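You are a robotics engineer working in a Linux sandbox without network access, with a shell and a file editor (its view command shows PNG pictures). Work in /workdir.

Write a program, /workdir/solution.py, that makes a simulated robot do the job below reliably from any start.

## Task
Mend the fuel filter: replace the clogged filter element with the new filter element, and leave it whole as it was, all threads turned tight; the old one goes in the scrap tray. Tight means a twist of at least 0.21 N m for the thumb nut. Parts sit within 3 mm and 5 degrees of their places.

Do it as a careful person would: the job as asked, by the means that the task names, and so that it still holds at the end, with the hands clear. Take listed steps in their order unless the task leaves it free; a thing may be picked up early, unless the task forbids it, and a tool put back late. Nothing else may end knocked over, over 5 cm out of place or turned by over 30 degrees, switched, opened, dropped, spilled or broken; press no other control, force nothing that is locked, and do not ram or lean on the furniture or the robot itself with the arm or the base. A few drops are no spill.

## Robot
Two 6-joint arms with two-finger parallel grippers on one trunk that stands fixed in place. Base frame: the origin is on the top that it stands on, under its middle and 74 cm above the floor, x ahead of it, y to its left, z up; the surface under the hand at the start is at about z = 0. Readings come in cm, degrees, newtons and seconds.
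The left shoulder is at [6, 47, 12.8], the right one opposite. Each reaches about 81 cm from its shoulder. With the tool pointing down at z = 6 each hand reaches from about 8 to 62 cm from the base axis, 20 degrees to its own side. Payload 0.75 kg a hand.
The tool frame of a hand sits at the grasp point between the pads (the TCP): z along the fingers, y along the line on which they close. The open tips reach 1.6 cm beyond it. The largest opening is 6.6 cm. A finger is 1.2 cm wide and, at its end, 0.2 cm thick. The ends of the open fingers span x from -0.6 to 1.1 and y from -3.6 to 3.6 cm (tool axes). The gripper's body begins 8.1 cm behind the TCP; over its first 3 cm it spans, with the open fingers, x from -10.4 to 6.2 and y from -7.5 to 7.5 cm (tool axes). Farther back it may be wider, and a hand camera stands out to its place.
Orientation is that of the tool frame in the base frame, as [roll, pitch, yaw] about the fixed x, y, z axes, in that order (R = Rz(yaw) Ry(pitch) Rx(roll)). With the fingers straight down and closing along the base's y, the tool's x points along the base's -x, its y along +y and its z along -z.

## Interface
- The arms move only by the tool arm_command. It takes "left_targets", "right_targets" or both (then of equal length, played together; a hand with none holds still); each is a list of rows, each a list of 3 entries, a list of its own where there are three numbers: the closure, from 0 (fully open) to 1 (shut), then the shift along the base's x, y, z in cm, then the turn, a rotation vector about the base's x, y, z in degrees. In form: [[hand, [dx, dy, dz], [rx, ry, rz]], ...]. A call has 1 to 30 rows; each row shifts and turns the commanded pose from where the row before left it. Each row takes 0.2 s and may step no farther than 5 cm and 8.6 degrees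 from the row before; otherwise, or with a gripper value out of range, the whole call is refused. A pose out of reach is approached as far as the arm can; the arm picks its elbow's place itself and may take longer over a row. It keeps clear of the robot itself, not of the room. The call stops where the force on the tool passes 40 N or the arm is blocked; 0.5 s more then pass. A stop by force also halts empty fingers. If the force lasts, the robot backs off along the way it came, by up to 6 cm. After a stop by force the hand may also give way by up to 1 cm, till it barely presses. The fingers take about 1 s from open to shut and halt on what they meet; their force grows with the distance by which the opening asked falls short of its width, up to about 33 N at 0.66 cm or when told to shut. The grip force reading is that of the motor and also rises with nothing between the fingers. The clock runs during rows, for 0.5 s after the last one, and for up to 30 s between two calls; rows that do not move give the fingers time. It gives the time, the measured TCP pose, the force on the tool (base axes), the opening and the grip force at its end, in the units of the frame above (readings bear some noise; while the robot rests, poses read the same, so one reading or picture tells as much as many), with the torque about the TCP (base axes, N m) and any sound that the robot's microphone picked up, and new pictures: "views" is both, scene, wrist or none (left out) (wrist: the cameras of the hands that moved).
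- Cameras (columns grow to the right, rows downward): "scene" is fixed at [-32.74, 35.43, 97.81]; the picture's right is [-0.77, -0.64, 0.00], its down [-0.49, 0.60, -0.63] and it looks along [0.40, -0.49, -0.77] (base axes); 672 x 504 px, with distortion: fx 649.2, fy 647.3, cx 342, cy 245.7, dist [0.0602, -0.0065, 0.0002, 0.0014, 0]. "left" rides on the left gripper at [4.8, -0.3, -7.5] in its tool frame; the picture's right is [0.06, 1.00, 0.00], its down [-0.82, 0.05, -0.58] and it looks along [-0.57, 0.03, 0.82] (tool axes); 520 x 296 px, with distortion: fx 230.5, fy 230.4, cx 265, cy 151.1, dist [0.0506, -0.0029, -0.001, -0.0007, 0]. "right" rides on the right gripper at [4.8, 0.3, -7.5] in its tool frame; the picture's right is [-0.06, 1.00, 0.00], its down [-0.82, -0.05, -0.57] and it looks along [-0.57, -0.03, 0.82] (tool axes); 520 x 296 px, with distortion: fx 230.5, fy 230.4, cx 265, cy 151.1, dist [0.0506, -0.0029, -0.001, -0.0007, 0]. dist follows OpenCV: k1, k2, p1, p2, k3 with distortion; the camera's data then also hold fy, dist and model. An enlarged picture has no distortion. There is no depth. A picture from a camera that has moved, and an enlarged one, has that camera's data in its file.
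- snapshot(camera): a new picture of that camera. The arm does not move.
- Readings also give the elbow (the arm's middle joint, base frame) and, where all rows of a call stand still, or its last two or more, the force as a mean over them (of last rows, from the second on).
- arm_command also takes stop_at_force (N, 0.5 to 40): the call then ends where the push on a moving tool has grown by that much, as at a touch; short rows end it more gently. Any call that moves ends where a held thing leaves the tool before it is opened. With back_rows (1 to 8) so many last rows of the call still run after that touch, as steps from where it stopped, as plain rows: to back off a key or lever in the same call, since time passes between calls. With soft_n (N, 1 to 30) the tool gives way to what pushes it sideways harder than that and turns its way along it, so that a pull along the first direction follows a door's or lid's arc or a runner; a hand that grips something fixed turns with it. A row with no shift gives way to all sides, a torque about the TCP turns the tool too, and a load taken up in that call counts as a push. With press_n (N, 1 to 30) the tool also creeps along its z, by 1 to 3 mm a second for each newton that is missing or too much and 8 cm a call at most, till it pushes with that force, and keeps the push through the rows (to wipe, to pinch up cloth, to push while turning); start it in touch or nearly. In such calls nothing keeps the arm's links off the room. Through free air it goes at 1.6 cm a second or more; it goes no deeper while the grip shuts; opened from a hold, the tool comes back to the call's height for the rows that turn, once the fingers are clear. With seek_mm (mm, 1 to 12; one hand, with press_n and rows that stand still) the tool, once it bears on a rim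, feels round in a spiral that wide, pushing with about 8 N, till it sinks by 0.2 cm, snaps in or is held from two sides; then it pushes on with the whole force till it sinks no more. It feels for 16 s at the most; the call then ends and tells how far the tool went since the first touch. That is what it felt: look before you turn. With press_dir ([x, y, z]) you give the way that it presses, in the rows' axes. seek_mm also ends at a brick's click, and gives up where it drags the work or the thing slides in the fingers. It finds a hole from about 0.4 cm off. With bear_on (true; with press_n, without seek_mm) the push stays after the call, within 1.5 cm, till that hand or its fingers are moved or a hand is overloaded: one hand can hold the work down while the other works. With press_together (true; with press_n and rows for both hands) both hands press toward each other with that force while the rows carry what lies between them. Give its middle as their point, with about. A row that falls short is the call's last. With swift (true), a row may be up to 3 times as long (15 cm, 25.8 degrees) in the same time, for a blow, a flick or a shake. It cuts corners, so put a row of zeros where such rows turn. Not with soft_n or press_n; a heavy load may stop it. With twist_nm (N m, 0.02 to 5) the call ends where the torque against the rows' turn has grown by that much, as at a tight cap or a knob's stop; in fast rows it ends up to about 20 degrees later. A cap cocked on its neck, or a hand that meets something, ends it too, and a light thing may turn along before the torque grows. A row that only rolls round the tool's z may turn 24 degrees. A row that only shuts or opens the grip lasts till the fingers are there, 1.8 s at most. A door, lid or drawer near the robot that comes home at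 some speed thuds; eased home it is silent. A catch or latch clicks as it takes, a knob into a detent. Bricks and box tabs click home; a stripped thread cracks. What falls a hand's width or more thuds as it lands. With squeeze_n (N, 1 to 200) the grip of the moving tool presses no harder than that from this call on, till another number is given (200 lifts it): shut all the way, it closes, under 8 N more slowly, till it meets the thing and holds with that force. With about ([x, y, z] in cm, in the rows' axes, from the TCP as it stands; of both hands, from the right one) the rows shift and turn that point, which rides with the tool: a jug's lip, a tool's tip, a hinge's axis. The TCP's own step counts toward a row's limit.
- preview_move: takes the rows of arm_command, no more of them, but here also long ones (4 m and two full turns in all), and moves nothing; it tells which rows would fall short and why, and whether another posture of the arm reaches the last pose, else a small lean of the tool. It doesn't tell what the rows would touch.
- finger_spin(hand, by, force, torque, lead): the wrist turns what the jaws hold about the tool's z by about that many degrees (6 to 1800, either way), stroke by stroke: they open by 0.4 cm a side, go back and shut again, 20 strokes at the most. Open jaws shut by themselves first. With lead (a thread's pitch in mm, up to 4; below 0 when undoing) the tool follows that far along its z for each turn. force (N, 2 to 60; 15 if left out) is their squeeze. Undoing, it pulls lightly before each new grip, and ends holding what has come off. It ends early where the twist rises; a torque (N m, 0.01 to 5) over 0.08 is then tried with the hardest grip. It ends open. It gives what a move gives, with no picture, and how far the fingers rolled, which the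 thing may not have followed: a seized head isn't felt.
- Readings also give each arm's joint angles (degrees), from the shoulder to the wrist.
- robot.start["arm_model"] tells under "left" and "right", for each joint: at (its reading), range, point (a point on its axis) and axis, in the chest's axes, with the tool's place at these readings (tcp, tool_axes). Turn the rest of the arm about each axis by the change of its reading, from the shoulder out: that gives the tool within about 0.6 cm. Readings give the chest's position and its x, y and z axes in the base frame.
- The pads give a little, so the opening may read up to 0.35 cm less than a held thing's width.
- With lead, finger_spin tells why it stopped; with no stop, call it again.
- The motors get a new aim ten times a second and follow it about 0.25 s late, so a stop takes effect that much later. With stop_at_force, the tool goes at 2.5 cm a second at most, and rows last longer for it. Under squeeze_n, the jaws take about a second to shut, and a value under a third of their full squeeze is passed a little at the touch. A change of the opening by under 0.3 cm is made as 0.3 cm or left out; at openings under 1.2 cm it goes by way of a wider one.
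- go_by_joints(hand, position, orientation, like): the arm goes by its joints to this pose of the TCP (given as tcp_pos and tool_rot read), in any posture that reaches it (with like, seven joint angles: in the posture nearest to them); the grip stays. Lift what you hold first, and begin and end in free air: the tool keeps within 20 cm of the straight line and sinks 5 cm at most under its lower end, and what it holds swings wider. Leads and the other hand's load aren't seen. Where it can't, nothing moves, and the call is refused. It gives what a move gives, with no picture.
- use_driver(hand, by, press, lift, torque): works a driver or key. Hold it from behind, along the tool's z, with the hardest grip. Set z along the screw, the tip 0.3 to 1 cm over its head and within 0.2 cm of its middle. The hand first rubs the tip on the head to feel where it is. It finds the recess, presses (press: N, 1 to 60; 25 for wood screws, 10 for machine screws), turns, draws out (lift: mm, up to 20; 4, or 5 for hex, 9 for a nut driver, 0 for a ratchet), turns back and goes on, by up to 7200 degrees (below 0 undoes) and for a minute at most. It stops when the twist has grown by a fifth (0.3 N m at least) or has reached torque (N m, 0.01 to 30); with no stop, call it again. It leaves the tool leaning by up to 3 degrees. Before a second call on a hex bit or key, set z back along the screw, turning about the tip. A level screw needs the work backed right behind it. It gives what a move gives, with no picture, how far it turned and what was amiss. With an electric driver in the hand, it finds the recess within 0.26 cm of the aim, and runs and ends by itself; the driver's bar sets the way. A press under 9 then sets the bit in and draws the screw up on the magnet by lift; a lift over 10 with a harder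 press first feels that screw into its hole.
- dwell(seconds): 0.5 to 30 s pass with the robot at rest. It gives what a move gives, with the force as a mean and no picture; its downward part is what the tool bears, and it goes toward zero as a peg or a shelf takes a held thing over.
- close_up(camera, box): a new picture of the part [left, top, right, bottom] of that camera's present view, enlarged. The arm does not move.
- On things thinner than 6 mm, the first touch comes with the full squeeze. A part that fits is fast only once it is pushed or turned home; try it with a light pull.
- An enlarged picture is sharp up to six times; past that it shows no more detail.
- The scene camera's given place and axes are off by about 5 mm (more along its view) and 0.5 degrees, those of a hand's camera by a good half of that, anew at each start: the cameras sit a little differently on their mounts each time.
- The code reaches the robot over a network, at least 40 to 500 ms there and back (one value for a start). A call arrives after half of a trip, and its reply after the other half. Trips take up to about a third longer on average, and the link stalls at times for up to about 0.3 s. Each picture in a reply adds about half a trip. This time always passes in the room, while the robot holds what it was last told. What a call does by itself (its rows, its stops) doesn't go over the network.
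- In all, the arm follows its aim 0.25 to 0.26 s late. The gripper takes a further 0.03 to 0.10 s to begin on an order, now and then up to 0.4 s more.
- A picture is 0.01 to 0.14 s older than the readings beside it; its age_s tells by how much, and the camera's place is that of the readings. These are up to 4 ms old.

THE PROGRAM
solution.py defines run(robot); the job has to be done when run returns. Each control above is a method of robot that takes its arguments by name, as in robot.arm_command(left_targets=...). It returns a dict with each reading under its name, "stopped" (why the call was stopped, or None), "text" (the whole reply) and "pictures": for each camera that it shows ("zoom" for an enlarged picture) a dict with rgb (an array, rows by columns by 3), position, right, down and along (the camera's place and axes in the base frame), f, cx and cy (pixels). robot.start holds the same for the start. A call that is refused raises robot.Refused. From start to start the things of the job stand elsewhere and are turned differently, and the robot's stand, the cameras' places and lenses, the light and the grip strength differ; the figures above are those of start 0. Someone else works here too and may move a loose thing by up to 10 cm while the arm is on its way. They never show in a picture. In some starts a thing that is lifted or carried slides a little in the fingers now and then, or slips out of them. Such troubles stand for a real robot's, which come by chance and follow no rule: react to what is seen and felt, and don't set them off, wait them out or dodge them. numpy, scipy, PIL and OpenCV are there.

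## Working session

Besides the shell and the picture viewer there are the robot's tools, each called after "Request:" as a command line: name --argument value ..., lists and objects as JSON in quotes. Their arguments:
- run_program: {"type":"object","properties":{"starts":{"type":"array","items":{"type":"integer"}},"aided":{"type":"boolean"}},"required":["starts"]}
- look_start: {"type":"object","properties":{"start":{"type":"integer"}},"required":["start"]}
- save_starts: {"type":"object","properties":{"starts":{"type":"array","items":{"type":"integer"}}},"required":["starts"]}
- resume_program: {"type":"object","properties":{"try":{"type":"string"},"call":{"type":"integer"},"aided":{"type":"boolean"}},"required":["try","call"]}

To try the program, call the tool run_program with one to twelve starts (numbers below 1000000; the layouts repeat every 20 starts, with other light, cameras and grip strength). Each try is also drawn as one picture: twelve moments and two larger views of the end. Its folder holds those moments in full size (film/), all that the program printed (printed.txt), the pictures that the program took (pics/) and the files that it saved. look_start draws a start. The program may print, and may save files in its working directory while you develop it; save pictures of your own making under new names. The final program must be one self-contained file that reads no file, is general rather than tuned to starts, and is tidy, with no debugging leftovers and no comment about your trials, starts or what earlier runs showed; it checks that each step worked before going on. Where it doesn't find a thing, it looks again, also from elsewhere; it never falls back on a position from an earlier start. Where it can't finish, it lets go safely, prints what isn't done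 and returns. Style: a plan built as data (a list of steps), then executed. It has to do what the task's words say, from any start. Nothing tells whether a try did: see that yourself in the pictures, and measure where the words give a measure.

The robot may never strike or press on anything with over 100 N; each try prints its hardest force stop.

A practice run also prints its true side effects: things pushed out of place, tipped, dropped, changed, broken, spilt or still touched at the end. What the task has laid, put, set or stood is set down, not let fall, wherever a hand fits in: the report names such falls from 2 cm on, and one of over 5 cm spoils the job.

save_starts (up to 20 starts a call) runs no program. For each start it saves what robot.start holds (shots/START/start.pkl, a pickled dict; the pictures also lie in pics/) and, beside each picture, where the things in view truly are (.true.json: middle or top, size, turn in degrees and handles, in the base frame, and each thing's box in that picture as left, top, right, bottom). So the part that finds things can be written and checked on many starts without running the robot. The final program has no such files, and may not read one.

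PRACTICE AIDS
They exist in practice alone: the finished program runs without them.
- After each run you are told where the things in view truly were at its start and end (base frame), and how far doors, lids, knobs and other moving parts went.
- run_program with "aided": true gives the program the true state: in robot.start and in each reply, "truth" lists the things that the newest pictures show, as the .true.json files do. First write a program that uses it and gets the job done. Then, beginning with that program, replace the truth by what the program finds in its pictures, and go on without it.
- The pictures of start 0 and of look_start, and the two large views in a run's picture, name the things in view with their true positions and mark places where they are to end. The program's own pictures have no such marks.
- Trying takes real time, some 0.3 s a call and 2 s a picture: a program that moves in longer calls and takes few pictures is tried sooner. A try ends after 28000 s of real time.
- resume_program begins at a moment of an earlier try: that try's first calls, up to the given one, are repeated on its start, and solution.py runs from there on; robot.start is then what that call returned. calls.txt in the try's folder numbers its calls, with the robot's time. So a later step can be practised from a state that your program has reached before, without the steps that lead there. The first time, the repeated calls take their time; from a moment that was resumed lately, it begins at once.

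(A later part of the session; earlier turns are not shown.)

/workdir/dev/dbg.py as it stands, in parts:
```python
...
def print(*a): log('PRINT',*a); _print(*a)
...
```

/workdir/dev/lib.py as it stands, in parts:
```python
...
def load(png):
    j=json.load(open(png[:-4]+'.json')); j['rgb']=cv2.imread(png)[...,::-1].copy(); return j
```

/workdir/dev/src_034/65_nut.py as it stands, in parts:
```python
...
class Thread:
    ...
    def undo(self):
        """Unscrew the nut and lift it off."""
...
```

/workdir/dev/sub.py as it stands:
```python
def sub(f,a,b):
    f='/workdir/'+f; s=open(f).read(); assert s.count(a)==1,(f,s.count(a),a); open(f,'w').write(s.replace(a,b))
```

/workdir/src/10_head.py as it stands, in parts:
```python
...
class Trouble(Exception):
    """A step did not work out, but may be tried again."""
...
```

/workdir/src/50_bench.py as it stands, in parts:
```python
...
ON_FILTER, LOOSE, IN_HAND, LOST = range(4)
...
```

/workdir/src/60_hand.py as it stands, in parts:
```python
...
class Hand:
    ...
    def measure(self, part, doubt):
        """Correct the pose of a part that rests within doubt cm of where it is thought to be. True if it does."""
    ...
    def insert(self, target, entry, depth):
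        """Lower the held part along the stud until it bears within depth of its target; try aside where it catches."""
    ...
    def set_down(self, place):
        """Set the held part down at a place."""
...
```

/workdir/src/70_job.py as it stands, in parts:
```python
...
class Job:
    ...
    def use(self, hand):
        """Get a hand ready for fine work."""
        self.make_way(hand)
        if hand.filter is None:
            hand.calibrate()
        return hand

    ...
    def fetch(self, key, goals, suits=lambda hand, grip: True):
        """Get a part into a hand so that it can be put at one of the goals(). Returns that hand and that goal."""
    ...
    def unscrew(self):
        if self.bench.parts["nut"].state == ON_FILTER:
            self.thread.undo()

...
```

```bash
cd /workdir && cat src/70_job.py; cat dev/lgs.sh; cat dev/dbg.py
```

```text
# ---------------------------------------------------------------- the job

TURNED = [turn(z=yaw) for yaw in range(0, 180, 15)]
MOST_MOVES = 6


class Job:
    """The steps of the job. Each may be run again after a Trouble, and goes on from how things stand."""

    def __init__(self, robot):
        link = Link(robot)
        self.bench, self.scene = Bench(), Camera(link)
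        self.hands = [Hand(link, side, self.bench) for side in ("left", "right")]
        self.main, self.thread = None, None

    def make_way(self, hand=None):
        """Park all hands but this one."""
        for other in self.hands:
            if other is not hand:
                other.park()

    def use(self, hand):
        """Get a hand ready for fine work."""
        self.make_way(hand)
        if hand.filter is None:
            hand.calibrate()
        return hand

    def nearest(self, point):
        """The hand that holds something; else a measured one that is near enough; else the nearer one."""
        def rank(hand):
            distance = norm(point[:2] - hand.arm.shoulder[:2])
            return hand.part is None, hand.filter is None or distance > 63, distance

        return min(self.hands, key=rank)

    # ---- finding

    def round_filter(self):
        """Pictures of the table on all sides of the filter."""
        for back, roll in ((6, 90), (6, -90), (24, 0)):
            self.use(self.main).watch(self.bench.filter[:3, 3], back, 27, roll)
            yield self.main.look()

    def outlooks(self, near=None):
        """Pictures of the table from ever more places."""
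        if near is not None:
            hand = self.use(self.nearest(near[:3, 3]))
            if hand.vantage((*near[:2, 3], 0), 10, 22) is not None:
                hand.watch((*near[:2, 3], 0), 10, 22)
                yield hand.look()
        self.make_way()
        yield self.scene.look()
        if self.main:
            yield from self.round_filter()
        for (radius, angle), hand in product(((28, 85), (40, 50), (28, 0)), self.hands):
            yaw = -angle * np.sign(hand.arm.shoulder[1])
            for roll in (110, 0, -110):
                self.make_way(hand)
                hand.travel(hand_pose(hand.arm.shoulder * (1, 1, 0) + radius * heading(yaw) + 31 * UP, yaw + roll))
                yield hand.look()
            yield self.scene.look()

    def find_filter(self):
        for view in self.outlooks():
            found = matches(view, FILTER_PIECES, TURNED[::2])
            if found and found[0].score > 0.45:
                self.bench.filter = found[0].pose
                try:
                    self.main = self.use(self.nearest(self.bench.filter[:3, 3]))
                except Trouble as trouble:
                    print(f"Looking for the filter again: {trouble}")
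                    continue
                self.thread = Thread(self.main, self.bench.parts["nut"])
                if view.pose is self.scene.stand:
                    self.scene.correct(*(apply(pose, (0, 0, 7)) for pose in (found[0].pose, self.bench.filter)))
                    view.pose = self.scene.stand
                    self.bench.table.add(view)
                return
        raise Trouble("the filter was not found")

    def map_table(self):
        for view in self.round_filter():
            self.bench.table.add(view)

    def find_tray(self, near=None):
        for view in self.outlooks(near):
            found = matches(view, TRAY_PIECES, TURNED)
            if found and found[0].score > 0.55:
                self.bench.tray = found[0].pose
                return
        raise Trouble("the scrap tray was not found")

    def clues(self, part):
        """The points at which a lost part may be. Faint ones, and those that may be on the board, come last."""
        bench, later = self.bench, []
        perch = apply(bench.filter, (0, 0, part.seat + part.shape.height / 2))
        if part.pose is not None and bench.on_filter(part.pose):
            yield perch
        for view in self.outlooks(part.pose):
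            found = [Match(match.score - 0.04 * np.clip(-bench.table.room(match.pose[:3, 3]), 0, 5), match.pose)
                     for match in matches(view, part.pieces, part.rests(45), bench.pieces())]
            good = [match for match in distinct(found) if match.score > 0.4 and bench.behind(match.pose[:3, 3]) < BOARD]
            yield from [part.middle(match.pose) for match in good[:2]]
            later += found
        yield perch
        yield from [part.middle(match.pose) for match in distinct(later)[:12]]

    def find(self, key):
        """Look for a part until a hand has seen it from close by."""
        part, tried = self.bench.parts[key], []
        part.state = LOST
        for near in self.clues(part):
            if all(norm(near - other) > 2.5 for other in tried) and self.nearest(near).vantage(near) is not None:
                tried.append(near)
                if self.use(self.nearest(near)).inspect(part, near):
                    return
        raise Trouble(f"the {part.name} was not found")

    # ---- moving parts

    def next_move(self, part, goals, suits):
        """The hand, grip and place of the first move on the easiest way that brings a part to one of the goals.

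        The last move is made with a hand and a grip that suit. Before that, the part may be set down and taken anew.
        """
        holds = [(hand, grip) for hand in self.hands for grip in part.grips]

        def efforts(place):
            poses = {hand: hand.alike(part, place) for hand in self.hands}
            stances = [hand.stance(part, poses[hand], grip.hold) for hand, grip in holds]
            return [stance.effort + (hand.filter is None) / 2 if stance else np.inf
                    for stance, (hand, _) in zip(stances, holds)]

        if part.state == IN_HAND:
            holds = [(hand, hand.grip) for hand in self.hands if hand.part is part] + holds
            table = [[0] + [np.inf] * (len(holds) - 1)]
        else:
            table = [efforts(part.pose if part.state == LOOSE else self.bench.filter @ shift(z=part.seat))]
        table += [np.where([suits(*hold) for hold in holds], efforts(goal), np.inf) for goal in goals]
        places = [None] + goals
        if np.min(np.add(table[0], table[1:])) > 14:
            postures = [pose for lean in (0, 90) for pose in part.postures(lean, 45)]
            stops = [spot @ posture for spot in self.bench.free_spots(5, 9) for posture in postures]
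            table, places = table + [efforts(stop) for stop in stops], places + stops
        pairs = np.array(table)[:, None] + np.array(table)
        totals, nexts, _ = dijkstra(pairs.min(2) + 8, indices=range(1, len(goals) + 1), min_only=True,
                                    return_predecessors=True)
        if np.isinf(totals[0]):
            raise Trouble(f"no hand can move the {part.name}")
        return *holds[pairs[0, nexts[0]].argmin()], places[nexts[0]]

    def fetch(self, key, goals, suits=lambda hand, grip: True):
        """Get a part into a hand so that it can be put at one of the goals(). Returns that hand and that goal."""
        part = self.bench.parts[key]
        for _ in range(MOST_MOVES):
            if part.state == LOST:
                self.find(key)
            if key == "nut" and part.state == ON_FILTER:
                self.use(self.main)
                self.thread.undo()
            places = goals()
            hand, grip, place = self.next_move(part, places, suits)
            measured = hand.filter is not None
            self.use(hand)
            if not measured:
                continue
            if part.state != IN_HAND:
                hand.take(part, grip)
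            if any(place is goal for goal in places):
                return hand, place
            hand.set_down(place)
            hand.inspect(part, part.middle(part.pose))
        raise Trouble(f"the {part.name} could not be brought into the right grip")

    # ---- the steps

    def unscrew(self):
        if self.bench.parts["nut"].state == ON_FILTER:
            self.thread.undo()

    def set_aside(self, key):
        part, main = self.bench.parts[key], self.main

        def handy_spot():
            for spot in self.bench.free_spots():
                if 20 < norm(spot[:2, 3] - main.arm.shoulder[:2]) < 50:
                    if main.stance(part, main.alike(part, spot, range(-45, 46, 15)), part.upright.hold):
                        return [spot]
            raise Trouble(f"there is no room for the {part.name}")

        if part.state == LOST:
            self.find(key)
        if part.state != LOOSE or self.bench.on_filter(part.pose) or self.bench.in_tray(part.middle(part.pose)):
            hand, spot = self.fetch(key, handy_spot)
            hand.set_down(spot)

    def scrap(self, key):
        part = self.bench.parts[key]

        def tray_spots():
            spots = [self.bench.tray @ shift(x, 0, TRAY_FLOOR) for x in (0, 1.5, -1.5)]
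            return spots + [spots[0] @ pose for pose in part.postures(90, 90)]

        def scrapped():
            return part.state == LOOSE and self.bench.in_tray(part.middle(part.pose), 2.0)

        self.find_tray(self.bench.tray)
        try:
            hand, spot = self.fetch(key, tray_spots)
        except Trouble:
            if scrapped():
                return
            raise
        hand.set_down(spot)
        self.find_tray(self.bench.tray)
        if not hand.measure(part, 2.0):
            self.find(key)
        if not scrapped():
            raise Trouble(f"the {part.name} is not in the tray")

    def mount(self, key):
        part = self.bench.parts[key]
        hand, _ = self.fetch(key, lambda: [self.bench.filter @ shift(z=part.seat)],
                             lambda hand, grip: 0 <= grip.tilt <= 30)
        entry = STUD_TOP + 0.8 - part.seat
        hand.insert(hand.offer(hand.filter @ shift(z=part.seat), entry), entry, 0.55)
        hand.let_go(ON_FILTER)
        if not hand.seated(part):
            part.state = LOST
            raise Trouble(f"the {part.name} does not sit as it should")

    def start_nut(self):
        self.fetch("nut", lambda: [self.bench.filter @ shift(z=STUD_TOP)],
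                   lambda hand, grip: hand is self.main and grip.tilt == 0)
        self.thread.start()

    def tighten(self):
        nut = self.bench.parts["nut"]
        if nut.state != ON_FILTER:
            self.start_nut()
        if apart(self.main.arm.pose(), self.main.filter) > 1:
            self.main.approach(nut, nut.upright, rolls=[0])
        self.thread.do_up()
        self.main.arm.grip(OPEN_WIDTH)
        if not self.main.seated(nut):
            raise Trouble("the thumb nut is not down on the cover")

    def empty_hands(self):
        for key, part in self.bench.parts.items():
            if part.state == IN_HAND:
                self.set_aside(key)

    def withdraw(self):
        for hand in self.hands:
            if not hand.part:
                hand.arm.grip(OPEN_WIDTH)
                hand.park()


Step = namedtuple("Step", "title action parts", defaults=[()])

PLAN = [
    Step("find and measure the filter", Job.find_filter),
    Step("look for free room on the table", Job.map_table),
    Step("find the scrap tray", Job.find_tray),
    Step("find the new element", Job.find, ["new"]),
    Step("unscrew the thumb nut", Job.unscrew),
    Step("set the thumb nut aside", Job.set_aside, ["nut"]),
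    Step("set the cover aside", Job.set_aside, ["cover"]),
    Step("put the clogged element in the scrap tray", Job.scrap, ["old"]),
    Step("put the new element in", Job.mount, ["new"]),
    Step("put the cover on", Job.mount, ["cover"]),
    Step("start the thumb nut on its thread", Job.start_nut),
    Step("turn the thumb nut tight", Job.tighten),
]
ENDING = [
    Step("set down what the hands hold", Job.empty_hands),
    Step("take the hands away", Job.withdraw),
]
ATTEMPTS = 6


def carry_out(job, step):
    for _ in range(ATTEMPTS):
        try:
            step.action(job, *step.parts)
            return True
        except (Trouble, np.linalg.LinAlgError) as trouble:
            print(f"{step.title}: {trouble}")
    return False


def run(robot):
    job, left = Job(robot), list(PLAN)
    while left and carry_out(job, left[0]):
        left.pop(0)
    left += [step for step in ENDING if not carry_out(job, step)]
    if left:
        print("Not done:", "; ".join(step.title for step in left))
    else:
        print("Done: the filter is whole and tight with the new element, and the old one is in the scrap tray.")
#!/bin/bash
# short log
sed 's/  */ /g;s/\[ /[/g;s/ \]/]/g;s/thumb nut/nut/;s/^\[[0-9]*s /[/' /workdir/runs/$1*/log.txt | awk -v p="$2" 'p==""||f||$0~p{f=1;print}' | grep -v -E "${5:-settle|travel|roll|advance|cal f|TRUTH|matches}" | head -${3:-60} | cut -c1-${4:-190}
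import time as _time, pickle as _pickle, os as _os, io as _io
_LOG=open('log.txt','a'); np.set_printoptions(precision=2,suppress=True,linewidth=220)
_L={}
_print=print
def log(*a): _print(f"[{_L['link'].reply['clock']:.0f}s #{_L.get('n',0)}]" if 'link' in _L else '',*[round(float(x),2) if isinstance(x,(float,np.floating)) else x for x in a],file=_LOG,flush=True)
def print(*a): log('PRINT',*a); _print(*a)
_call=Link.call
def _c(self,name,**k):
    _L['link']=self; _L['n']=_L.get('n',0)+1
    try: r=_call(self,name,**k)
    except Trouble: _L['n']-=1; raise
    if r.get('stopped'): log('STOPPED',name,r['stopped'])
    for key in r:
        if 'sound' in key or 'heard' in key: log('SOUND',key,r[key])
    if 'reach' in r['text'] or 'would meet' in r['text']: log('TEXT',[l for l in r['text'].split('\n') if 'reach' in l or 'would meet' in l])
    if name in('close_up','snapshot'): _L['pic']=_L['n']; _L['npic']=_L.get('npic',0)+1
    return r
Link.call=_c
_View=View.__init__
def _vi(self,*a): _View(self,*a); self.n=_L.get('pic',0); self.truth=_L['link'].reply.get('truth') if 'link' in _L else None
View.__init__=_vi
_fit=fit
def _shapes(): return {id(v):k for k,v in globals().items() if isinstance(v,(Lathe,Flat))}
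def fit(view,model,pose,freedom,pivot,search=0.0,reach=0.4,others=()):
    f=_fit(view,model,pose,freedom,pivot,search,reach,others)
    _L['fit']=f; _L['d']=change(pose@pivot,f.pose@pivot); _L.setdefault('fits',[]).append((round(float(f.support),2),_L['d'].round(2).tolist()))
    if _L.get('nosave'): return f
    _os.makedirs('fits',exist_ok=True); _L['k']=_L.get('k',0)+1; name=f"fits/{view.n:03d}_{_L['k']:03d}"
    im=np.ascontiguousarray(view.rgb[...,::-1]); rows=outline(view,model,f.pose,others)
    if len(rows):
        px,n=in_picture(view,rows,f.pose); off,cl=nearest_edges(view,px,n,rows[:,9],2.0); ok=view.shows(px)
        for p,o,c in zip(px[ok],off[ok],cl[ok]): cv2.circle(im,(int(round(p[0])),int(round(p[1]))),1,(0,255,0) if c>.15 and abs(o)<1.3 else (0,0,255),-1)
    cv2.putText(im,f'{name[5:]} {f.support:.2f} {f.count}',(80,12),0,.4,(255,0,255)); cv2.imwrite(name+'.jpg',im)
    names=_shapes()
    _pickle.dump(dict(pic=view.n,cam=view.pose,K=view.matrix,dist=view.distortion,blind=np.packbits(view.blind>0),model=[(names.get(id(s),'F'),z) for s,z in model],pose=pose,freedom=freedom,pivot=pivot,search=search,reach=reach,
        others=[(names.get(id(s)),p) for s,p in others],out=f.pose,support=f.support,truth=view.truth),open(name+'.pkl','wb'))
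    return f
def truth(name):
    for t in _L['link'].reply.get('truth',[]):
        if t['name']==name: return t
_NAMES={'thumb nut':'thumb nut','cover':'filter cover','clogged element':'clogged filter element','new element':'new filter element'}
def _tr(part):
    t=truth(_NAMES[part.name])
    return 'true -' if not t else f"true {t['centre']} tilt {t.get('tilt')} yaw {t.get('yaw')}"
def _ps(part,pose): return f"{part.middle(pose)} lean {lean(pose):.0f} to {bearing(pose[:3,2]):.0f}"
def _wrap(cls,name,after=None,before=None):
    f=getattr(cls,name)
    def g(self,*a,**k):
        if before: before(self,*a,**k)
        r=f(self,*a,**k)
        if after: after(self,r,*a,**k)
        return r
    setattr(cls,name,g)
_seen={}
def _watch(self,r,name,**k):
    if 'truth' in r and name in('snapshot','close_up'):
        for t in r['truth']:
            c=np.array(t.get('centre',t.get('top'))); o=_seen.get(t['name']); _seen[t['name']]=c
            if o is not None and norm(c-o)>.25 and t['name'] not in [_NAMES[h.part.name] for h in _L['job'].hands if h.part]: log('   TRUTH moved',t['name'],o,'->',c,'tilt',t.get('tilt'))
_wrap(Link,'call',_watch)
def _job(self,r,robot):
    _L['job']=self; _L['link']=self.scene.link
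    for t in robot.start.get('truth',[]): _seen[t['name']]=np.array(t.get('centre',t.get('top')))
_wrap(Job,'__init__',_job)
def _globals(): return {k:v for k,v in globals().items() if isinstance(v,(Lathe,Flat)) or (isinstance(v,type) and k in('Job','Bench','Table','Part','Hand','Arm','Camera','Link','Thread','Grip')) or k.endswith('_PIECES')}
def save_state(job):
    ids={id(v):k for k,v in _globals().items()}; ids[id(job.scene.link.robot)]='robot'
    class P(_pickle.Pickler):
        def persistent_id(s,o): return ids.get(id(o))
    P(open(f"state_{_L.get('n',0)}.pkl",'wb')).dump(job)
def restore(robot,path):
    G=dict(_globals(),robot=robot)
    class U(_pickle.Unpickler):
        def persistent_load(s,k): return G[k]
    job=U(open(path,'rb')).load(); job.scene.link.reply.update(robot.start); _L['job']=job; _L['link']=job.scene.link; _L['n']=int(path.split('_')[-1][:-4])
    for k,p in make_parts().items():
        q=job.bench.parts[k]; q.leans,q.perches,q.grips,q.upright=p.leans,p.perches,p.grips,p.upright
    return job
_co=carry_out
def carry_out(job,step):
    log('=====',step.title)
    try: save_state(job)
    except Exception as e: log('no state',e)
    return _co(job,step)
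def _fs(): return f"sup {_L['fit'].support:.2f} d {_L['d']}"
_wrap(Calibration,'add_filter',lambda s,r,v,f: log('  cal filter',round(f.support,2),f.count,'state',s.state,'misfit',abs(s.misfit(s.state)[21:]).max()))
_wrap(Calibration,'add_fingers',lambda s,r,v,f: log('  cal fingers',_fs()))
_wrap(Hand,'calibrate',lambda s,r: log(' calibrated',s.arm.side,s.filter[:3,3],yaw_of(s.filter),'true',(truth('filter cover') or {}).get('centre')))
_wrap(Hand,'measure',lambda s,r,p,d: log('  measure',p.name,d,r,max(_L['fits'][-2:]),_ps(p,p.pose),_tr(p)))
_wrap(Hand,'measure_hold',lambda s,r: log('  hold',s.part.name,[f[0] for f in _L['fits'][-3:]],'d',change(s.grip.hold@inv(s.grip.hold)@shift(z=PINCH),s.hold@inv(s.grip.hold)@shift(z=PINCH)),_ps(s.part,s.arm.pose()@s.hold),_tr(s.part)))
_wrap(Hand,'seated',lambda s,r,p: log('  seated',p.name,r,_L['fits'][-2:],_tr(p)))
_wrap(Hand,'travel',lambda s,r,g: log('  travel',s.arm.side,g[:3,3],'tilt',round(180-lean(g)),'j6',round(s.arm.joints()[5]),'err',change(g,s.arm.pose())))
_wrap(Hand,'settle',lambda s,r,g,w=0: log('  settle',change(g,s.arm.pose()),'F',s.arm.value('contact_force')))
_wrap(Hand,'shut_on',lambda s,r,p,h: log(' closed',p.name,s.arm.value('width'),s.arm.value('grip_force')))
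_wrap(Hand,'release',lambda s,r,st: log(' released',r.name,st,_ps(r,r.pose)))
def _nm(s,r,part,goals,suits): log(' next move',part.name,r[0].arm.side,'grip tilt',r[1].tilt,'w',r[1].width,'to',_ps(part,r[2]),'goal' if any(r[2] is g for g in goals) else 'STOP',f"cpu {_time.process_time()-_L['t0']:.1f}")
_wrap(Job,'next_move',_nm,lambda *a:_L.update(t0=_time.process_time()))
def _lo(s,g,*a,**k): _L['lo']=(g,[])
def _lo2(s,r,g,*a,**k):
    R=np.array(_L.pop('lo')[1]); log('  advance ->',r,'n',len(R),'end',R[-1,:3],'Fz',R[:,5].round().astype(int).tolist(),'Fxy',R[-1,3:5])
_wrap(Hand,'advance',_lo2,_lo)
def _fo(s,r,*a,**k):
    if 'lo' in _L: _L['lo'][1].append(np.r_[change(_L['lo'][0],s.pose())[:3],s.value('contact_force')])
_wrap(Arm,'follow',_fo)
def _ro(s,r,angle,*a,**k):
    if s.closure==1: log('  roll',round(angle),'j6',round(s.joints()[5]),s.pose()[:3,3],'lean',np.degrees(s.pose()[:2,2]),'F',s.value('contact_force'),'Mz',float(s.value('moment')[2]),'w',s.value('width'))
_wrap(Arm,'roll',_ro)
_wrap(Thread,'comes_off',lambda s,r: log('  comes off',r,s.arm.pose()[2,3]))
_wrap(Job,'find_tray',lambda s,r,*a: log(' tray',s.bench.tray[:3,3],yaw_of(s.bench.tray),[(truth('scrap') or {}).get(k) for k in('top','yaw')]))
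def _map(s,r):
    cv2.imwrite('table.png',cv2.resize(s.bench.table.bare[::-1,::-1]*255,None,fx=2,fy=2,interpolation=0))
_wrap(Job,'map_table',_map)
_ma=matches
def matches(view,pieces,postures,*a,**k):
    r=_ma(view,pieces,postures,*a,**k)
    if len(a)<2: log('  matches',[(round(float(m.score),2),m.pose[:2,3].round(1).tolist()) for m in r[:3]])
    return r
_ju=judge
def judge(views,part,guess,*a):
    _L['nosave']=True; r=_ju(views,part,guess,*a); _L['nosave']=False; _L.setdefault('ju',[]).append((r.score,guess,r.pose,[f[0] for f in _L['fits'][-3:]],(views,part,guess,*a))); return r
def _ins(s,r,p,n):
    J=sorted(_L.pop('ju',[]),key=lambda j:-j[0]); shown=[]
    for j in J:
        if len(shown)<3 and all(lean(inv(j[2])@o)>30 for o in shown):
            shown.append(j[2]); log('   judge',_ps(p,j[2]),'score',j[0],j[3])
    if J: _ju(*J[0][4])
    if J: _pickle.dump(dict(views=[(v.n,v.pose,np.packbits(v.blind>0)) for v in J[0][4][0]],part=p.name,near=n,perched=J[0][4][3],filter=s.filter,truth=truth(_NAMES[p.name]),known=s.bench.pieces(),best=J[0][2]),open(f"inspect_{_L['n']}.pkl",'wb'))
    log(' inspected',p.name,n,r,_ps(p,p.pose) if r else '',_tr(p))
_wrap(Hand,'inspect',_ins)
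```

```bash
cd /workdir && cat runs/038_start241/printed.txt; grep -n -B12 -A14 STOPPED runs/038_start241/log.txt | sed 's/  */ /g' | cut -c1-220 | head -70
```

```text
set the thumb nut aside: the right arm was stopped
set the thumb nut aside: the thumb nut slipped out of the fingers
start the thumb nut on its thread: the thumb nut slipped out of the fingers
Done: the filter is whole and tight with the new element, and the old one is in the scrap tray.
78-[230s #116] settle [ 0.08 -0.05 -0.24 0.29 0.03 -0.01] F [-1.6 1.9 -1.5]
79-[231s #117] closed thumb nut 3.08 30.1
80-[233s #118] roll -30 j6 -115 [26.78 4.98 15.23] lean [-0.05 0.46] F [-1.1 5.4 0.5] Mz -0.03 w 3.08
81-[236s #119] roll -260 j6 145 [26.65 4.84 15.28] lean [-0.07 0.44] F [-0.2 3.1 0.1] Mz -0.04 w 3.04
82-[239s #121] comes off False 15.29
83-[246s #126] settle [ 0.02 -0. 0.04 -0.11 0.04 0.04] F [-1.4 3.5 -1.1]
84-[248s #127] closed thumb nut 3.04 29.9
85-[250s #128] roll -30 j6 -114 [26.73 4.97 15.59] lean [-0.05 0.05] F [-2.3 5.1 0.1] Mz -0.07 w 3.04
86-[253s #129] roll -260 j6 146 [26.66 4.86 15.65] lean [-0.1 -0.02] F [-1.5 0.6 1. ] Mz -0.01 w 3.04
87-[255s #130] comes off True 16.51
88-[256s #131] ===== set the thumb nut aside
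89-[256s #131] next move thumb nut left grip tilt 0 w 3.1 to [13.5 3. 0.9] lean 0 to 0 goal cpu 0.2
90:[257s #132] STOPPED arm_command stopped in row 1 (left hand): the held thing left the tool; the commanded pose is now the measured one
91-[257s #132] PRINT set the thumb nut aside: the right arm was stopped
92-[257s #132] next move thumb nut left grip tilt 0 w 3.1 to [13.5 3. 0.9] lean 0 to 0 goal cpu 0.2
93-[266s #134] travel right [ 28.02 -47.01 32. ] tilt 0 j6 -4 err [ 0.08 0.1 -0.18 0.37 -0.25 -0.02]
94-[280s #137] released thumb nut 3 [13.43 3.14 3.9 ] lean 1 to -156
95-[280s #137] PRINT set the thumb nut aside: the thumb nut slipped out of the fingers
96-[284s #138] travel left [11.76 13. 22. ] tilt 0 j6 -3 err [-0.26 0.17 0.02 -0.11 -0.12 -0.81]
97-[284s #139] TRUTH moved thumb nut [27. 5. 13.5] -> [27. 5. 14.3] tilt 0
98-[284s #139] matches []
99-[291s #140] travel left [27.98 46.99 32. ] tilt 0 j6 -3 err [-0.25 -0.09 -0.14 -0.14 0.02 -0.74]
100-[291s #141] matches [(0.94, [57.0, -10.5]), (0.93, [43.2, 18.0]), (0.77, [61.5, 18.9])]
101-[301s #143] travel left [30.21 12.07 26.59] tilt 10 j6 -102 err [-0.09 -0.18 -0.2 0.04 -0.14 -0.57]
102-[301s #144] matches [(0.43, [22.2, 20.7]), (0.41, [21.6, 1.2]), (0.35, [25.8, -2.1])]
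103-[304s #145] travel left [29.67 26.85 19.61] tilt 0 j6 -100 err [-0.12 0.17 0.06 0.31 -0.19 -0.64]
104-[309s #147] travel left [18.19 28.24 19.61] tilt 0 j6 -3 err [-0.25 0.05 0.14 -0.05 0. -0.93]
--
273-[900s #496] TRUTH moved filter cover [26.9 5.2 18.6] -> [26.9 5. 9.7] tilt 0
274-[900s #496] seated cover True [(0.85, [0.04, -0.04, -0.02, -0.11, 0.01, -0.06]), (0.77, [-0.06, -0.02, 0.01, 0.2, 0.05, 0.0])] true [26.9, 5.0, 9.7] tilt 0 yaw -96.0
275-[900s #496] ===== start the thumb nut on its thread
276-[900s #496] next move thumb nut left grip tilt 0 w 3.1 to [26.95 5.19 14.8 ] lean 0 to 0 goal cpu 0.4
277-[906s #498] travel left [13.48 2.91 7. ] tilt 0 j6 -2 err [-0.13 -0.05 -0.02 0.13 0.18 0.18]
278-[910s #500] measure thumb nut 2.5 True (0.74, [-0.0, -0.16, -0.24, 0.46, 0.23, 0.0]) [13.48 2.75 0.65] lean 0 to 0 true [13.8, 2.9, 0.9] tilt 0 yaw -167.0
279-[911s #501] settle [-0.02 -0.06 -0.01 0.07 0.1 0.24] F [ 0.8 -1.1 0.2]
280-[911s #502] measure thumb nut 0.8 True (0.77, [0.02, -0.03, -0.0, -0.2, 0.3, 0.0]) [13.5 2.72 0.66] lean 0 to 0 true [13.8, 2.9, 0.9] tilt 0 yaw -167.0
281-[918s #509] advance -> None n 7 end [-0.01 0.05 -0.01] Fz [1, 1, 1, 2, 1, 1, 1] Fxy [-0.2 -0.7]
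282-[918s #510] measure thumb nut 0.6 True (0.82, [0.03, -0.07, 0.05, -0.6, 0.05, 0.0]) [13.53 2.65 0.71] lean 0 to 0 true [13.8, 2.9, 0.9] tilt 0 yaw -167.0
283-[919s #511] settle [-0.03 0.02 -0.15 -0.11 -0.02 -0.28] F [-0.7 1.4 -0.4]
284-[921s #512] closed thumb nut 3.11 29.7
285:[926s #513] STOPPED arm_command stopped in row 21 (left hand): the held thing left the tool; the commanded pose is now the measured one
286-[927s #514] released thumb nut 3 [13.4 2.7 11.07] lean 0 to 79
287-[927s #514] PRINT start the thumb nut on its thread: the thumb nut slipped out of the fingers
288-[930s #515] travel left [11.75 12.56 22. ] tilt 0 j6 -2 err [-0.18 0.01 0.01 -0.16 0.03 -0.06]
289-[930s #516] matches [(0.88, [13.5, 2.1])]
290-[935s #517] travel left [21.97 6.03 19.61] tilt 0 j6 -94 err [ 0. 0.28 -0.2 0.38 -0.13 0.15]
291-[939s #519] travel left [11.98 11.87 19.61] tilt 0 j6 -3 err [ 0.03 -0.02 0.2 -0.2 0.09 -0.32]
292-[944s #521] travel left [ 4.5 3.05 19.61] tilt 0 j6 89 err [-0.16 0.05 -0.31 0.1 0.37 -0.15]
293-[944s #522] judge [13.33 2.97 0.9 ] lean 1 to -85 score 0.8 [0.81, 0.82, 0.82]
294-[944s #522] judge [13.31 2.93 0.9 ] lean 180 to -72 score 0.36 [0.42, 0.4, 0.43]
295-[944s #522] judge [12.95 2.72 1.61] lean 90 to 39 score 0.33 [0.38, 0.29, 0.38]
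296-[944s #522] inspected thumb nut [13.5 3. 1.61] True [13.33 2.97 0.9 ] lean 1 to -85 true [13.7, 3.0, 0.9] tilt 0 yaw -152.0
297-[944s #522] next move thumb nut left grip tilt 0 w 3.1 to [26.95 5.19 14.8 ] lean 0 to 0 goal cpu 0.4
298-[952s #524] travel left [13.34 2.85 7. ] tilt 1 j6 -3 err [ 0.16 0.03 -0.28 0.1 -0.1 0.09]
299-[955s #526] measure thumb nut 2.5 True (0.78, [0.07, -0.09, -0.17, 0.34, 0.08, 0.01]) [13.39 2.88 0.73] lean 1 to -85 true [13.7, 3.0, 0.9] tilt 0 yaw -152.0
```

```bash
cd /workdir && for d in runs/03[5-8]_*; do echo "$d: $(cat $d/printed.txt | cut -c1-110 | tr '\n' '|' | cut -c1-420)"; done
```

```text
runs/035_start200: put the new element in: the new element is not where it was|Done: the filter is whole and tight with the new element, and the old one is in the scrap tray.|
runs/035_start201: put the new element in: the new element is not where it was|Done: the filter is whole and tight with the new element, and the old one is in the scrap tray.|
runs/035_start210: Done: the filter is whole and tight with the new element, and the old one is in the scrap tray.|
runs/035_start211: put the new element in: the new element slipped out of the fingers|Done: the filter is whole and tight with the new element, and the old one is in the scrap tray.|
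runs/035_start212: Done: the filter is whole and tight with the new element, and the old one is in the scrap tray.|
runs/035_start213: put the new element in: the new element slipped out of the fingers|put the new element in: the new element slipped out of the fingers|Done: the filter is whole and tight with the new element, and the old one is in the scrap tray.|
runs/035_start214: Done: the filter is whole and tight with the new element, and the old one is in the scrap tray.|
runs/035_start215: Done: the filter is whole and tight with the new element, and the old one is in the scrap tray.|
runs/035_start216: find the new element: the right arm was stopped|find the new element: the left arm was stopped|find the new element: the left arm was stopped|find the new element: the right arm was stopped|find the new element: the right arm was stopped|find the new element: the left arm was stopped|Not done: find the new element; unscrew the thumb nut; set the thumb nut aside; set the cover aside; put the c|
runs/035_start217: Done: the filter is whole and tight with the new element, and the old one is in the scrap tray.|
runs/035_start218: put the new element in: the new element is not where it was|Done: the filter is whole and tight with the new element, and the old one is in the scrap tray.|
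runs/035_start219: set the thumb nut aside: the thumb nut slipped out of the fingers|set the thumb nut aside: the thumb nut slipped out of the fingers|put the clogged element in the scrap tray: the clogged element slipped out of the fingers|Done: the filter is whole and tight with the new element, and the old one is in the scrap tray.|
runs/036_start216: set the thumb nut aside: the thumb nut slipped out of the fingers|set the thumb nut aside: the thumb nut slipped out of the fingers|put the new element in: the new element slipped out of the fingers|Done: the filter is whole and tight with the new element, and the old one is in the scrap tray.|
runs/036_start222: Done: the filter is whole and tight with the new element, and the old one is in the scrap tray.|
runs/036_start223: Done: the filter is whole and tight with the new element, and the old one is in the scrap tray.|
runs/036_start224: start the thumb nut on its thread: the thumb nut is not where it was|Done: the filter is whole and tight with the new element, and the old one is in the scrap tray.|
runs/036_start225: Done: the filter is whole and tight with the new element, and the old one is in the scrap tray.|
runs/036_start226: Done: the filter is whole and tight with the new element, and the old one is in the scrap tray.|
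runs/036_start227: Done: the filter is whole and tight with the new element, and the old one is in the scrap tray.|
runs/036_start228: set the cover aside: the cover slipped out of the fingers|set the cover aside: no hand can move the cover|set the cover aside: no hand can move the cover|set the cover aside: no hand can move the cover|set the cover aside: no hand can move the cover|set the cover aside: no hand can move the cover|Not done: set the cover aside; put the clogged element in the scrap tray; put the new element in; put the cove|
runs/036_start229: Done: the filter is whole and tight with the new element, and the old one is in the scrap tray.|
runs/036_start231: set the thumb nut aside: the thumb nut slipped out of the fingers|set the cover aside: the cover slipped out of the fingers|set the cover aside: the cover slipped out of the fingers|start the thumb nut on its thread: the thumb nut slipped out of the fingers|Done: the filter is whole and tight with the new element, and the old one is in the scrap tray.|
runs/036_start236: set the thumb nut aside: the thumb nut slipped out of the fingers|Done: the filter is whole and tight with the new element, and the old one is in the scrap tray.|
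runs/036_start239: Done: the filter is whole and tight with the new element, and the old one is in the scrap tray.|
runs/037_start225: nut faces: no hand can move the thumb nut|nut faces: no hand can move the thumb nut|nut faces: no hand can move the thumb nut|nut faces lean: no hand can move the thumb nut|nut faces lean: no hand can move the thumb nut|nut faces lean: no hand can move the thumb nut|nut lean: no hand can move the thumb nut|nut lean: no hand can move the thumb nut|nut lean: no hand can move the thumb nut|lay new 90: the new element is
runs/037_start226: nut back: the thumb nut slipped out of the fingers|cover back: the cover slipped out of the fingers|lay new 90: the new element slipped out of the fingers|put the new element in: the new element slipped out of the fingers|start the thumb nut on its thread: the thumb nut slipped out of the fingers|start the thumb nut on its thread: the thumb nut slipped out of the fingers|start the thumb nut on its thread: the thumb n
runs/037_start229: 
runs/038_start228: put the new element in: the new element slipped out of the fingers|Done: the filter is whole and tight with the new element, and the old one is in the scrap tray.|
runs/038_start240: Done: the filter is whole and tight with the new element, and the old one is in the scrap tray.|
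runs/038_start241: set the thumb nut aside: the right arm was stopped|set the thumb nut aside: the thumb nut slipped out of the fingers|start the thumb nut on its thread: the thumb nut slipped out of the fingers|Done: the filter is whole and tight with the new element, and the old one is in the scrap tray.|
runs/038_start242: Done: the filter is whole and tight with the new element, and the old one is in the scrap tray.|
runs/038_start243: Done: the filter is whole and tight with the new element, and the old one is in the scrap tray.|
runs/038_start244: Done: the filter is whole and tight with the new element, and the old one is in the scrap tray.|
runs/038_start245: Done: the filter is whole and tight with the new element, and the old one is in the scrap tray.|
runs/038_start246: Done: the filter is whole and tight with the new element, and the old one is in the scrap tray.|
runs/038_start247: Done: the filter is whole and tight with the new element, and the old one is in the scrap tray.|
runs/038_start249: Done: the filter is whole and tight with the new element, and the old one is in the scrap tray.|
runs/038_start252: put the new element in: the new element is not where it was|Done: the filter is whole and tight with the new element, and the old one is in the scrap tray.|
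runs/038_start259: Done: the filter is whole and tight with the new element, and the old one is in the scrap tray.|
```

```bash
cd /workdir && cp -r src dev/src_038 && cat dev/sub.py && python3 - <<'E'
import sys; sys.path.insert(0,'dev')
from sub import sub
sub('src/70_job.py','''            if key == "nut" and part.state == ON_FILTER:
                self.use(self.main)
                self.thread.undo()
''','''            if key == "nut":
                self.unscrew()
''')
sub('src/70_job.py','''        if self.bench.parts["nut"].state == ON_FILTER:
            self.thread.undo()
''','''        if self.bench.parts["nut"].state == ON_FILTER:
            self.use(self.main)
            self.thread.undo()
''')
sub('src/70_job.py','''            hand, spot = self.fetch(key, handy_spot)
            hand.set_down(spot)
''','''            hand, spot = self.fetch(key, handy_spot)
            hand.set_down(spot)
            if part.state == LOST or not hand.measure(part, 1.0):
                part.state = LOST
                raise Trouble(f"the {part.name} is not where it was set down")
''')
E
cat dev/mk.sh; wc -l dev/mock.py; cat dev/mock.py
```

```text
def sub(f,a,b):
    f='/workdir/'+f; s=open(f).read(); assert s.count(a)==1,(f,s.count(a),a); open(f,'w').write(s.replace(a,b))
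#!/bin/bash
# mk.sh "drops" "startsA" "startsB"
cd /workdir
for d in $1; do [ $d = - ] && d=; echo "== $d"; (timeout 280 python3 dev/mock.py $d $2 > /tmp/a.txt 2>&1 &  timeout 280 python3 dev/mock.py $d $3 > /tmp/b.txt 2>&1; wait); cat /tmp/a.txt /tmp/b.txt | sed -E 's/\[[^]:]*: the [a-z ]* slipped out of the fingers\] //; s/ [0-9]+ calls [0-9]+ pics,//; s/\[(set|put) the [^:]*: /[/g' | cut -c1-${4:-250}; done
99 dev/mock.py
# kinematic dry run: perfect sight, simple contacts.  usage: mock.py [drop=key:call:lean] starts...
exec(open('/workdir/dev/tfind.py').read().split("if __name__")[0])
import traceback
NAMES={'nut':'thumb nut','cover':'filter cover','old':'clogged filter element','new':'new filter element'}
class Refused(Exception): pass
class Mock:
    Refused=Refused
    def __init__(s,n):
        s.start=pickle.load(open(f'/workdir/shots/{n}/start.pkl','rb')); T=truths(n); T.update({k:v for k,v in truths((n+20)%40).items() if k not in T}); s.T=T
        s.link=Link(s); s.A={k:Arm(s.link,k) for k in('left','right')}; [(setattr(a,'span',a.span+.7),setattr(a,'limits',a.limits+(-3,3))) for a in s.A.values()]; s.cmd={k:a.aim for k,a in s.A.items()}; s.q={k:a.joints() for k,a in s.A.items()}
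        s.F=shift(*T['thumb nut']['centre'][:2])@turn(z=T['thumb nut']['yaw']); s.tray=shift(*T['scrap']['top'][:2])@turn(z=T['scrap']['yaw'])
        s.parts=Bench().parts
        for k,p in s.parts.items(): p.pose=s.F@shift(z=p.seat)
        s.parts['new'].pose=shift(*T['new filter element']['centre'][:2]); s.held={'left':None,'right':None}; s.w={'left':6.6,'right':6.6}; s.t=0; s.n=0; s.pics=0; s.turns=0; s.trace=[]; s.low=9; s.drop=None; s.stopped=None; s.pole=0
    def reply(s):
        r=dict(clock=s.t,stopped=s.stopped,text=''); s.stopped=None
        for k,a in s.A.items():
            p=a.chain(s.q[k])[0]; j=np.zeros(7); j[JOINTS]=s.q[k]
            r.update({k+'_tcp_pos':p[:3,3].tolist(),k+'_tool_rot':Rotation.from_matrix(p[:3,:3]).as_euler('xyz',degrees=True).tolist(),k+'_joint angles':j.tolist(),k+'_width':s.w[k],k+'_grip_force':0,k+'_contact_force':[0,0,s.f.get(k,0)],k+'_moment':[0,0,max(0,-s.turns*.02)]})
        return r
    f={}
    def arm_command(s,left_targets=None,right_targets=None,**o):
        k='left' if left_targets else 'right'; rows=left_targets or right_targets; a=s.A[k]; assert len(rows)<=30; s.n+=1; s.t+=.2*len(rows)+.8; s.f={}
        for c,d,r in rows:
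            assert norm(d)<=5 and (norm(r)<=8.6 or (norm(r)<=24 and norm(d)==0 and abs(unit(np.array(r))@s.cmd[k][:3,2])>.999)),(d,r)
            s.cmd[k]=changed(s.cmd[k],np.r_[d,r]); q=a.solve(s.cmd[k],s.q[k]); assert q is not None,('unreach',s.cmd[k][:3,3],s.q[k])
            reach=norm(apply(a.chain(q)[0],a.wrist)[:2]-a.shoulder[:2]); q=q+np.array([0,.034*reach-.55,.7,0,0,0]); sl=np.array([.25,.7,.6,.2,.15,.3])
            q=np.clip(s.q[k],q-sl,q+sl); P=a.chain(q)[0]; h=s.held[k]
            if h:
                p,H=h; foot=(P@H)[:3,3]; on=norm(foot[:2]-s.F[:2,3])<1 and lean(P@H)<10; lo=(p.seat if on else .4 if norm(foot[:2]-s.tray[:2,3])<6 else 0); hi=99
                if not on: foot=np.array([0,0,apply(P@H,np.vstack([Lathe.spun(c_,np.arange(36)*np.pi/18) for c_ in p.shape.corners]))[:,2].min()])
                if p is s.parts['nut'] and on:
                    if s.turns<2250 or (foot[2]<13.45 and (q[5]-s.q[k][5])*a.roll_sign>1): s.turns=min(2260,s.turns-(q[5]-s.q[k][5])*a.roll_sign)
                    lo=12.6+.8*s.turns/2250; hi=lo if s.turns<2250 else 99
                z=np.clip(foot[2],lo,hi)
                if z!=foot[2]: s.f={k:25*(z-foot[2])}; q=a.solve(shift(z=z-foot[2])@P,q); P=a.chain(q)[0]
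                p.pose=P@H
                if s.drop and p is s.parts[s.drop[0]] and norm(foot[:2]-s.F[:2,3])>6 and p.pose[2,3]>9 and norm(p.pose[:2,3]-s.F[:2,3])>6:
                    p.pose=s.landing(p,s.drop[1]); out.append(f'DROP({p.middle(p.pose)[0]:.0f},{p.middle(p.pose)[1]:.0f},{bearing(p.pose[:3,2]):.0f})'); s.drop=None; s.held[k]=None; s.w[k]=0; s.stopped='the held thing left the tool'; s.q[k]=q; s.cmd[k]=a.holding(q); return s.reply()
            s.q[k]=q; s.trace.append((k,P)); s.pole=max(s.pole,past_pole(apply(P,HAND)))
            L=s.T.get('leaflet')
            if L:
                x=apply(inv(shift(*L['centre'][:2])@turn(z=L['yaw']))@P,HAND); ins=(abs(x[:,0])<22)&(abs(x[:,1])<11)
                if ins.any(): s.low=min(s.low,(x[ins,2]-np.clip((x[ins,1]+9.65)*1.6,0,26.5)).min())
            if c==1 and not h:
                s.w[k]=0
                for p in s.parts.values():
                    for g in p.grips:
                        if norm(p.middle(P@g.hold)-p.middle(p.pose))<.6 and lean(inv(P@g.hold)@p.pose)<6: s.held[k]=(p,inv(P)@p.pose); s.w[k]=g.width
            elif c<1:
                if h and lean(h[0].pose)>5: pass
                s.held[k]=None; s.w[k]=6.6*(1-c)
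        return s.reply()
    def landing(s,p,l):
        T=Table(); _add(T,None)
        while True:
            spot=s.F[:3,3]+rng.uniform(-22,22,3)*(1,1,0)
            if T.room(spot)>p.shape.radius+.5 and norm(spot-s.F[:3,3])<22: return shift(*spot)@turn(z=rng.uniform(0,360))@p.postures(l,360)[0]
    def snapshot(s,camera): s.pics+=1; s.n+=1; return dict(s.reply(),pictures={camera:s.start['pictures'][camera]})
    def close_up(s,camera,box): s.pics+=1; s.n+=1; return dict(s.reply(),pictures={'zoom':s.start['pictures'][camera]})
def fit(view,model,pose,freedom,pivot,search=0.0,reach=0.4,others=()):
    if model[0][0] is PLATE: pose=R.F
    for p in R.parts.values():
        if model[0][0] is p.shape:
            if p.reversible and lean(inv(pose)@p.pose)>90: p.pose=p.pose@p.centre@turn(y=180)@inv(p.centre)
            if lean(inv(pose)@p.pose)>20 or norm(p.middle(pose)-p.middle(p.pose))>4: return Fit(pose,np.eye(6)*400,.1,10)
            pose=swing(pose[:3,2],p.pose[:3,2])@pose; pose[:3,3]=p.pose[:3,3]
    return Fit(pose,np.eye(6)*400,.9,100)
def matches(view,pieces,postures,*a):
    if pieces is FILTER_PIECES: return [Match(.8,R.F)]
    if pieces is TRAY_PIECES: return [Match(.8,R.tray)]
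    p=[p for p in R.parts.values() if p.pieces is pieces][0]; best=min(postures,key=lambda q:lean(inv(q)@p.pose))
    return [Match(.8,shift(*p.middle(p.pose)[:2])@best)]
def _add(self,view):
    g=self.grid; ok=(norm(g-R.F[:3,3],axis=2)>8.5)&(norm(g,axis=2)>7)&(g[...,0]>R.F[0,3]-27)
    for k,t in R.T.items():
        x=apply(inv(shift(*t.get('centre',t.get('top'))[:2])@turn(z=t['yaw'])),g); ok&=~((abs(x[...,0])<t['size'][0]/2+1)&(abs(x[...,1])<t['size'][1]/2+1))
    self.note(np.uint8(ok))
Table.add=_add
_take=Hand.take
def take(s,p,g,*a,**k): _take(s,p,g,*a,**k); out.append(f"{s.arm.side[0]}{g.tilt:.0f}")
Hand.take=take
_sd=Hand.set_down
def sd(s,p,*a,**k): _sd(s,p,*a,**k); out.append(f"({p[0,3]:.0f},{p[1,3]:.0f})"+(f'L{lean(p):.0f}' if lean(p)>1 else ''))
Hand.set_down=sd
_cal=Hand.calibrate
def cal(s): _cal(s); out.append('cal'+s.arm.side[0])
Hand.calibrate=cal
_print=print
def print(*a,**k):
    if not str(a[0]).startswith('Done'): out.append('['+' '.join(map(str,a))+']')
if __name__=='__main__':
  drop=[a for a in sys.argv[1:] if ':' in a]
  for n in [int(a) for a in sys.argv[1:] if ':' not in a]:
    R=Mock(n); out=[]; t0=time.time(); rng=np.random.default_rng(n)
    if drop: R.drop=(drop[0].split(':')[0],float(drop[0].split(':')[1]))
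    try: run(R)
    except Exception: traceback.print_exc(limit=-4)
    _print(n,f'{R.t:.0f}s {R.n} calls {R.pics} pics, leaflet {R.low:.1f} pole {R.pole:.1f} cpu {time.time()-t0:.0f}',*out,flush=True)
```

```bash
cd /workdir && sed -i 's|s.q\[k\]=q; s.trace.append((k,P)); s.pole=max(s.pole,past_pole(apply(P,HAND)))|s.q[k]=q; s.trace.append((k,P)); s.pole=max(s.pole,past_pole(apply(P,HAND)))\n            if os.environ.get("POLE") and past_pole(apply(P,HAND))>2: x=apply(P,HAND); x=x[abs(x[:,1])<4.5]; _print(k,s.n,P[:3,3].round(0),round(180-lean(P)),round(past_pole(x),1),x[np.argmin(x[:,0]+.37*x[:,2])].round(1),[f.name for f in traceback.extract_stack()][-9:-5])|; s|^import traceback|import traceback,os|' dev/mock.py && (POLE=1 timeout 280 python3 dev/mock.py cover:90 8 > /tmp/a.txt 2>&1 & POLE=1 timeout 280 python3 dev/mock.py new:90 0 > /tmp/b.txt 2>&1; wait); cut -c1-220 /tmp/a.txt | head -20;  cut -c1-220 /tmp/b.txt | head -20
```

```text
right 234 [  3. -17.  13.] 31 2.8 [-3.5 -3.6 16.8] ['take', 'take', 'approach', 'travel']
right 234 [ -2. -18.  13.] 32 4.3 [-7.7 -4.3 26. ] ['take', 'take', 'approach', 'travel']
right 234 [ -4. -18.  13.] 33 7.4 [-12.7  -3.5  29.2] ['take', 'take', 'approach', 'travel']
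right 235 [ -7. -19.  11.] 33 10.1 [-16.8  -4.5  27.2] ['fetch', 'take', 'take', 'approach']
right 235 [ -7. -19.  11.] 33 10.1 [-16.8  -4.5  27.2] ['fetch', 'take', 'take', 'approach']
8 774s 456 calls 48 pics, leaflet 9.0 pole 10.1 cpu 14 calr (9,-26) r0 DROP(-2,-23,152) [set the cover aside: the cover slipped out of the fingers] r20 (15,10) r0 r60 (22,-39) r0 r0
right 301 [  1. -12.  14.] 1 2.4 [-6.8 -4.3 22.4] ['sd', 'set_down', 'offer', 'travel']
right 301 [ -2. -13.  14.] 0 3.9 [-7.3 -4.  22.3] ['sd', 'set_down', 'offer', 'travel']
right 301 [ -4. -13.  14.] 0 5.7 [-8.1 -3.2 22.1] ['sd', 'set_down', 'offer', 'travel']
right 301 [ -7. -14.  14.] 0 7.7 [-11.4  -4.2  22.1] ['sd', 'set_down', 'offer', 'travel']
0 1063s 599 calls 91 pics, leaflet -3.7 pole 7.7 cpu 19 calr (0,-21) r0 (26,-20) r20 (15,10) DROP(29,-22,30) [put the new element in: the new element slipped out of the fingers] r90 (-5,-19)L90 r-50 (3,-30) r0 r0 r0
```

```bash
cd /workdir && python3 - <<'E'
import json,glob
for n in range(20):
    T={}
    for f in glob.glob(f'shots/{n}/pics/*.true.json')+glob.glob(f'shots/{n+20}/pics/*.true.json'):
        d=json.load(open(f)); d=d if isinstance(d,list) else d.get('things',d)
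        for t in d: T[t['name']]=t
    g=lambda k:(T[k].get('centre',T[k].get('top'))[:2] if k in T else None)
    print(n,'F',g('thumb nut'),'new',g('new filter element'),'tray',g('scrap'),'leaf',g('leaflet'),T.get('leaflet',{}).get('yaw'),[ (k,g(k)) for k in T if k not in('thumb nut','new filter element','scrap','leaflet','filter cover','clogged filter element','fuel filter')][:4])
E
```

```text
0 F [12.0, -10.0] new [12.9, -23.5] tray [15.0, 11.0] leaf [40.3, -6.0] -72.0 [('duct tape', [44.0, -65.0]), ('valve pack', [14.4, 26.0])]
1 F [27.0, 5.0] new [37.2, -13.5] tray [30.0, 26.0] leaf [59.1, -1.5] -94.0 [('scrap tray', [30.0, 26.0]), ('valve pack', [29.4, 41.0]), ('ball bearing', [3.4, 9.0])]
2 F [27.0, 5.0] new [30.6, -14.7] tray [30.0, 26.0] leaf [54.0, 9.1] -86.0 [('scrap tray', [30.0, 26.0]), ('valve pack', [29.4, 41.0]), ('ball bearing', [3.4, 9.0]), ('duct tape', [59.0, -50.0])]
3 F [27.0, -15.0] new [12.7, -10.9] tray [30.0, 6.0] leaf [45.0, -26.3] -92.0 [('valve pack', [29.4, 21.0])]
4 F [27.0, 5.0] new [19.2, -10.4] tray [30.0, 26.0] leaf [50.0, -3.0] -92.0 [('scrap tray', [30.0, 26.0]), ('valve pack', [29.4, 41.0]), ('ball bearing', [3.4, 9.0]), ('duct tape', [59.0, -50.0])]
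5 F [17.0, -15.0] new [7.7, -24.8] tray [20.0, 6.0] leaf [42.8, -26.3] -101.0 [('valve pack', [19.4, 21.0])]
6 F [27.0, 5.0] new [26.2, -13.5] tray [30.0, 26.0] leaf [54.5, 0.1] -82.0 [('scrap tray', [30.0, 26.0]), ('valve pack', [29.4, 41.0]), ('ball bearing', [3.4, 9.0]), ('duct tape', [59.0, -50.0])]
7 F [12.0, -10.0] new [14.3, -24.4] tray [15.0, 11.0] leaf [41.5, -21.7] -77.0 [('duct tape', [44.0, -65.0]), ('valve pack', [14.4, 26.0])]
8 F [12.0, -10.0] new [21.5, -24.3] tray [15.0, 11.0] leaf [40.4, -16.1] -90.0 [('duct tape', [44.0, -65.0]), ('valve pack', [14.4, 26.0])]
9 F [27.0, -15.0] new [16.3, -24.6] tray [30.0, 6.0] leaf [53.7, -14.4] -93.0 [('valve pack', [29.4, 21.0]), ('ball bearing', [3.4, -11.0])]
10 F [27.0, 5.0] new [28.4, -13.1] tray [30.0, 26.0] leaf [58.3, 1.5] -95.0 [('scrap tray', [30.0, 26.0]), ('valve pack', [29.4, 41.0]), ('ball bearing', [3.4, 9.0]), ('duct tape', [59.0, -50.0])]
11 F [27.0, 5.0] new [36.9, -11.9] tray [30.0, 26.0] leaf [58.4, 8.2] -86.0 [('scrap tray', [30.0, 26.0]), ('valve pack', [29.4, 41.0]), ('ball bearing', [3.4, 9.0])]
12 F [27.0, 5.0] new [22.3, -18.2] tray [30.0, 26.0] leaf [54.0, 6.7] -101.0 [('scrap tray', [30.0, 26.0]), ('valve pack', [29.4, 41.0]), ('ball bearing', [3.4, 9.0])]
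13 F [12.0, -10.0] new [21.4, -22.8] tray [15.0, 11.0] leaf [42.2, -13.7] -102.0 [('duct tape', [44.0, -65.0]), ('valve pack', [14.4, 26.0])]
14 F [12.0, -10.0] new [6.1, -21.2] tray [15.0, 11.0] leaf [41.7, -3.5] -99.0 [('valve pack', [14.4, 26.0]), ('duct tape', [44.0, -65.0])]
15 F [12.0, -10.0] new [15.2, -23.4] tray [15.0, 11.0] leaf [39.0, -15.6] -88.0 [('valve pack', [14.4, 26.0]), ('duct tape', [44.0, -65.0])]
16 F [12.0, -10.0] new [10.9, -24.4] tray [15.0, 11.0] leaf [33.6, -0.6] -88.0 [('duct tape', [44.0, -65.0]), ('valve pack', [14.4, 26.0])]
17 F [27.0, -15.0] new [15.6, -22.6] tray [30.0, 6.0] leaf [52.8, -8.5] -94.0 [('valve pack', [29.4, 21.0]), ('ball bearing', [3.4, -11.0])]
18 F [12.0, -10.0] new [20.5, -26.0] tray [15.0, 11.0] leaf [40.5, -1.3] -101.0 [('valve pack', [14.4, 26.0]), ('duct tape', [44.0, -65.0])]
19 F [13.0, 5.0] new [11.2, 18.9] tray [10.0, -16.0] leaf None None [('ball bearing', [36.6, 1.0]), ('scrap tray', [10.0, -16.0]), ('valve pack', [10.6, -31.0])]
```

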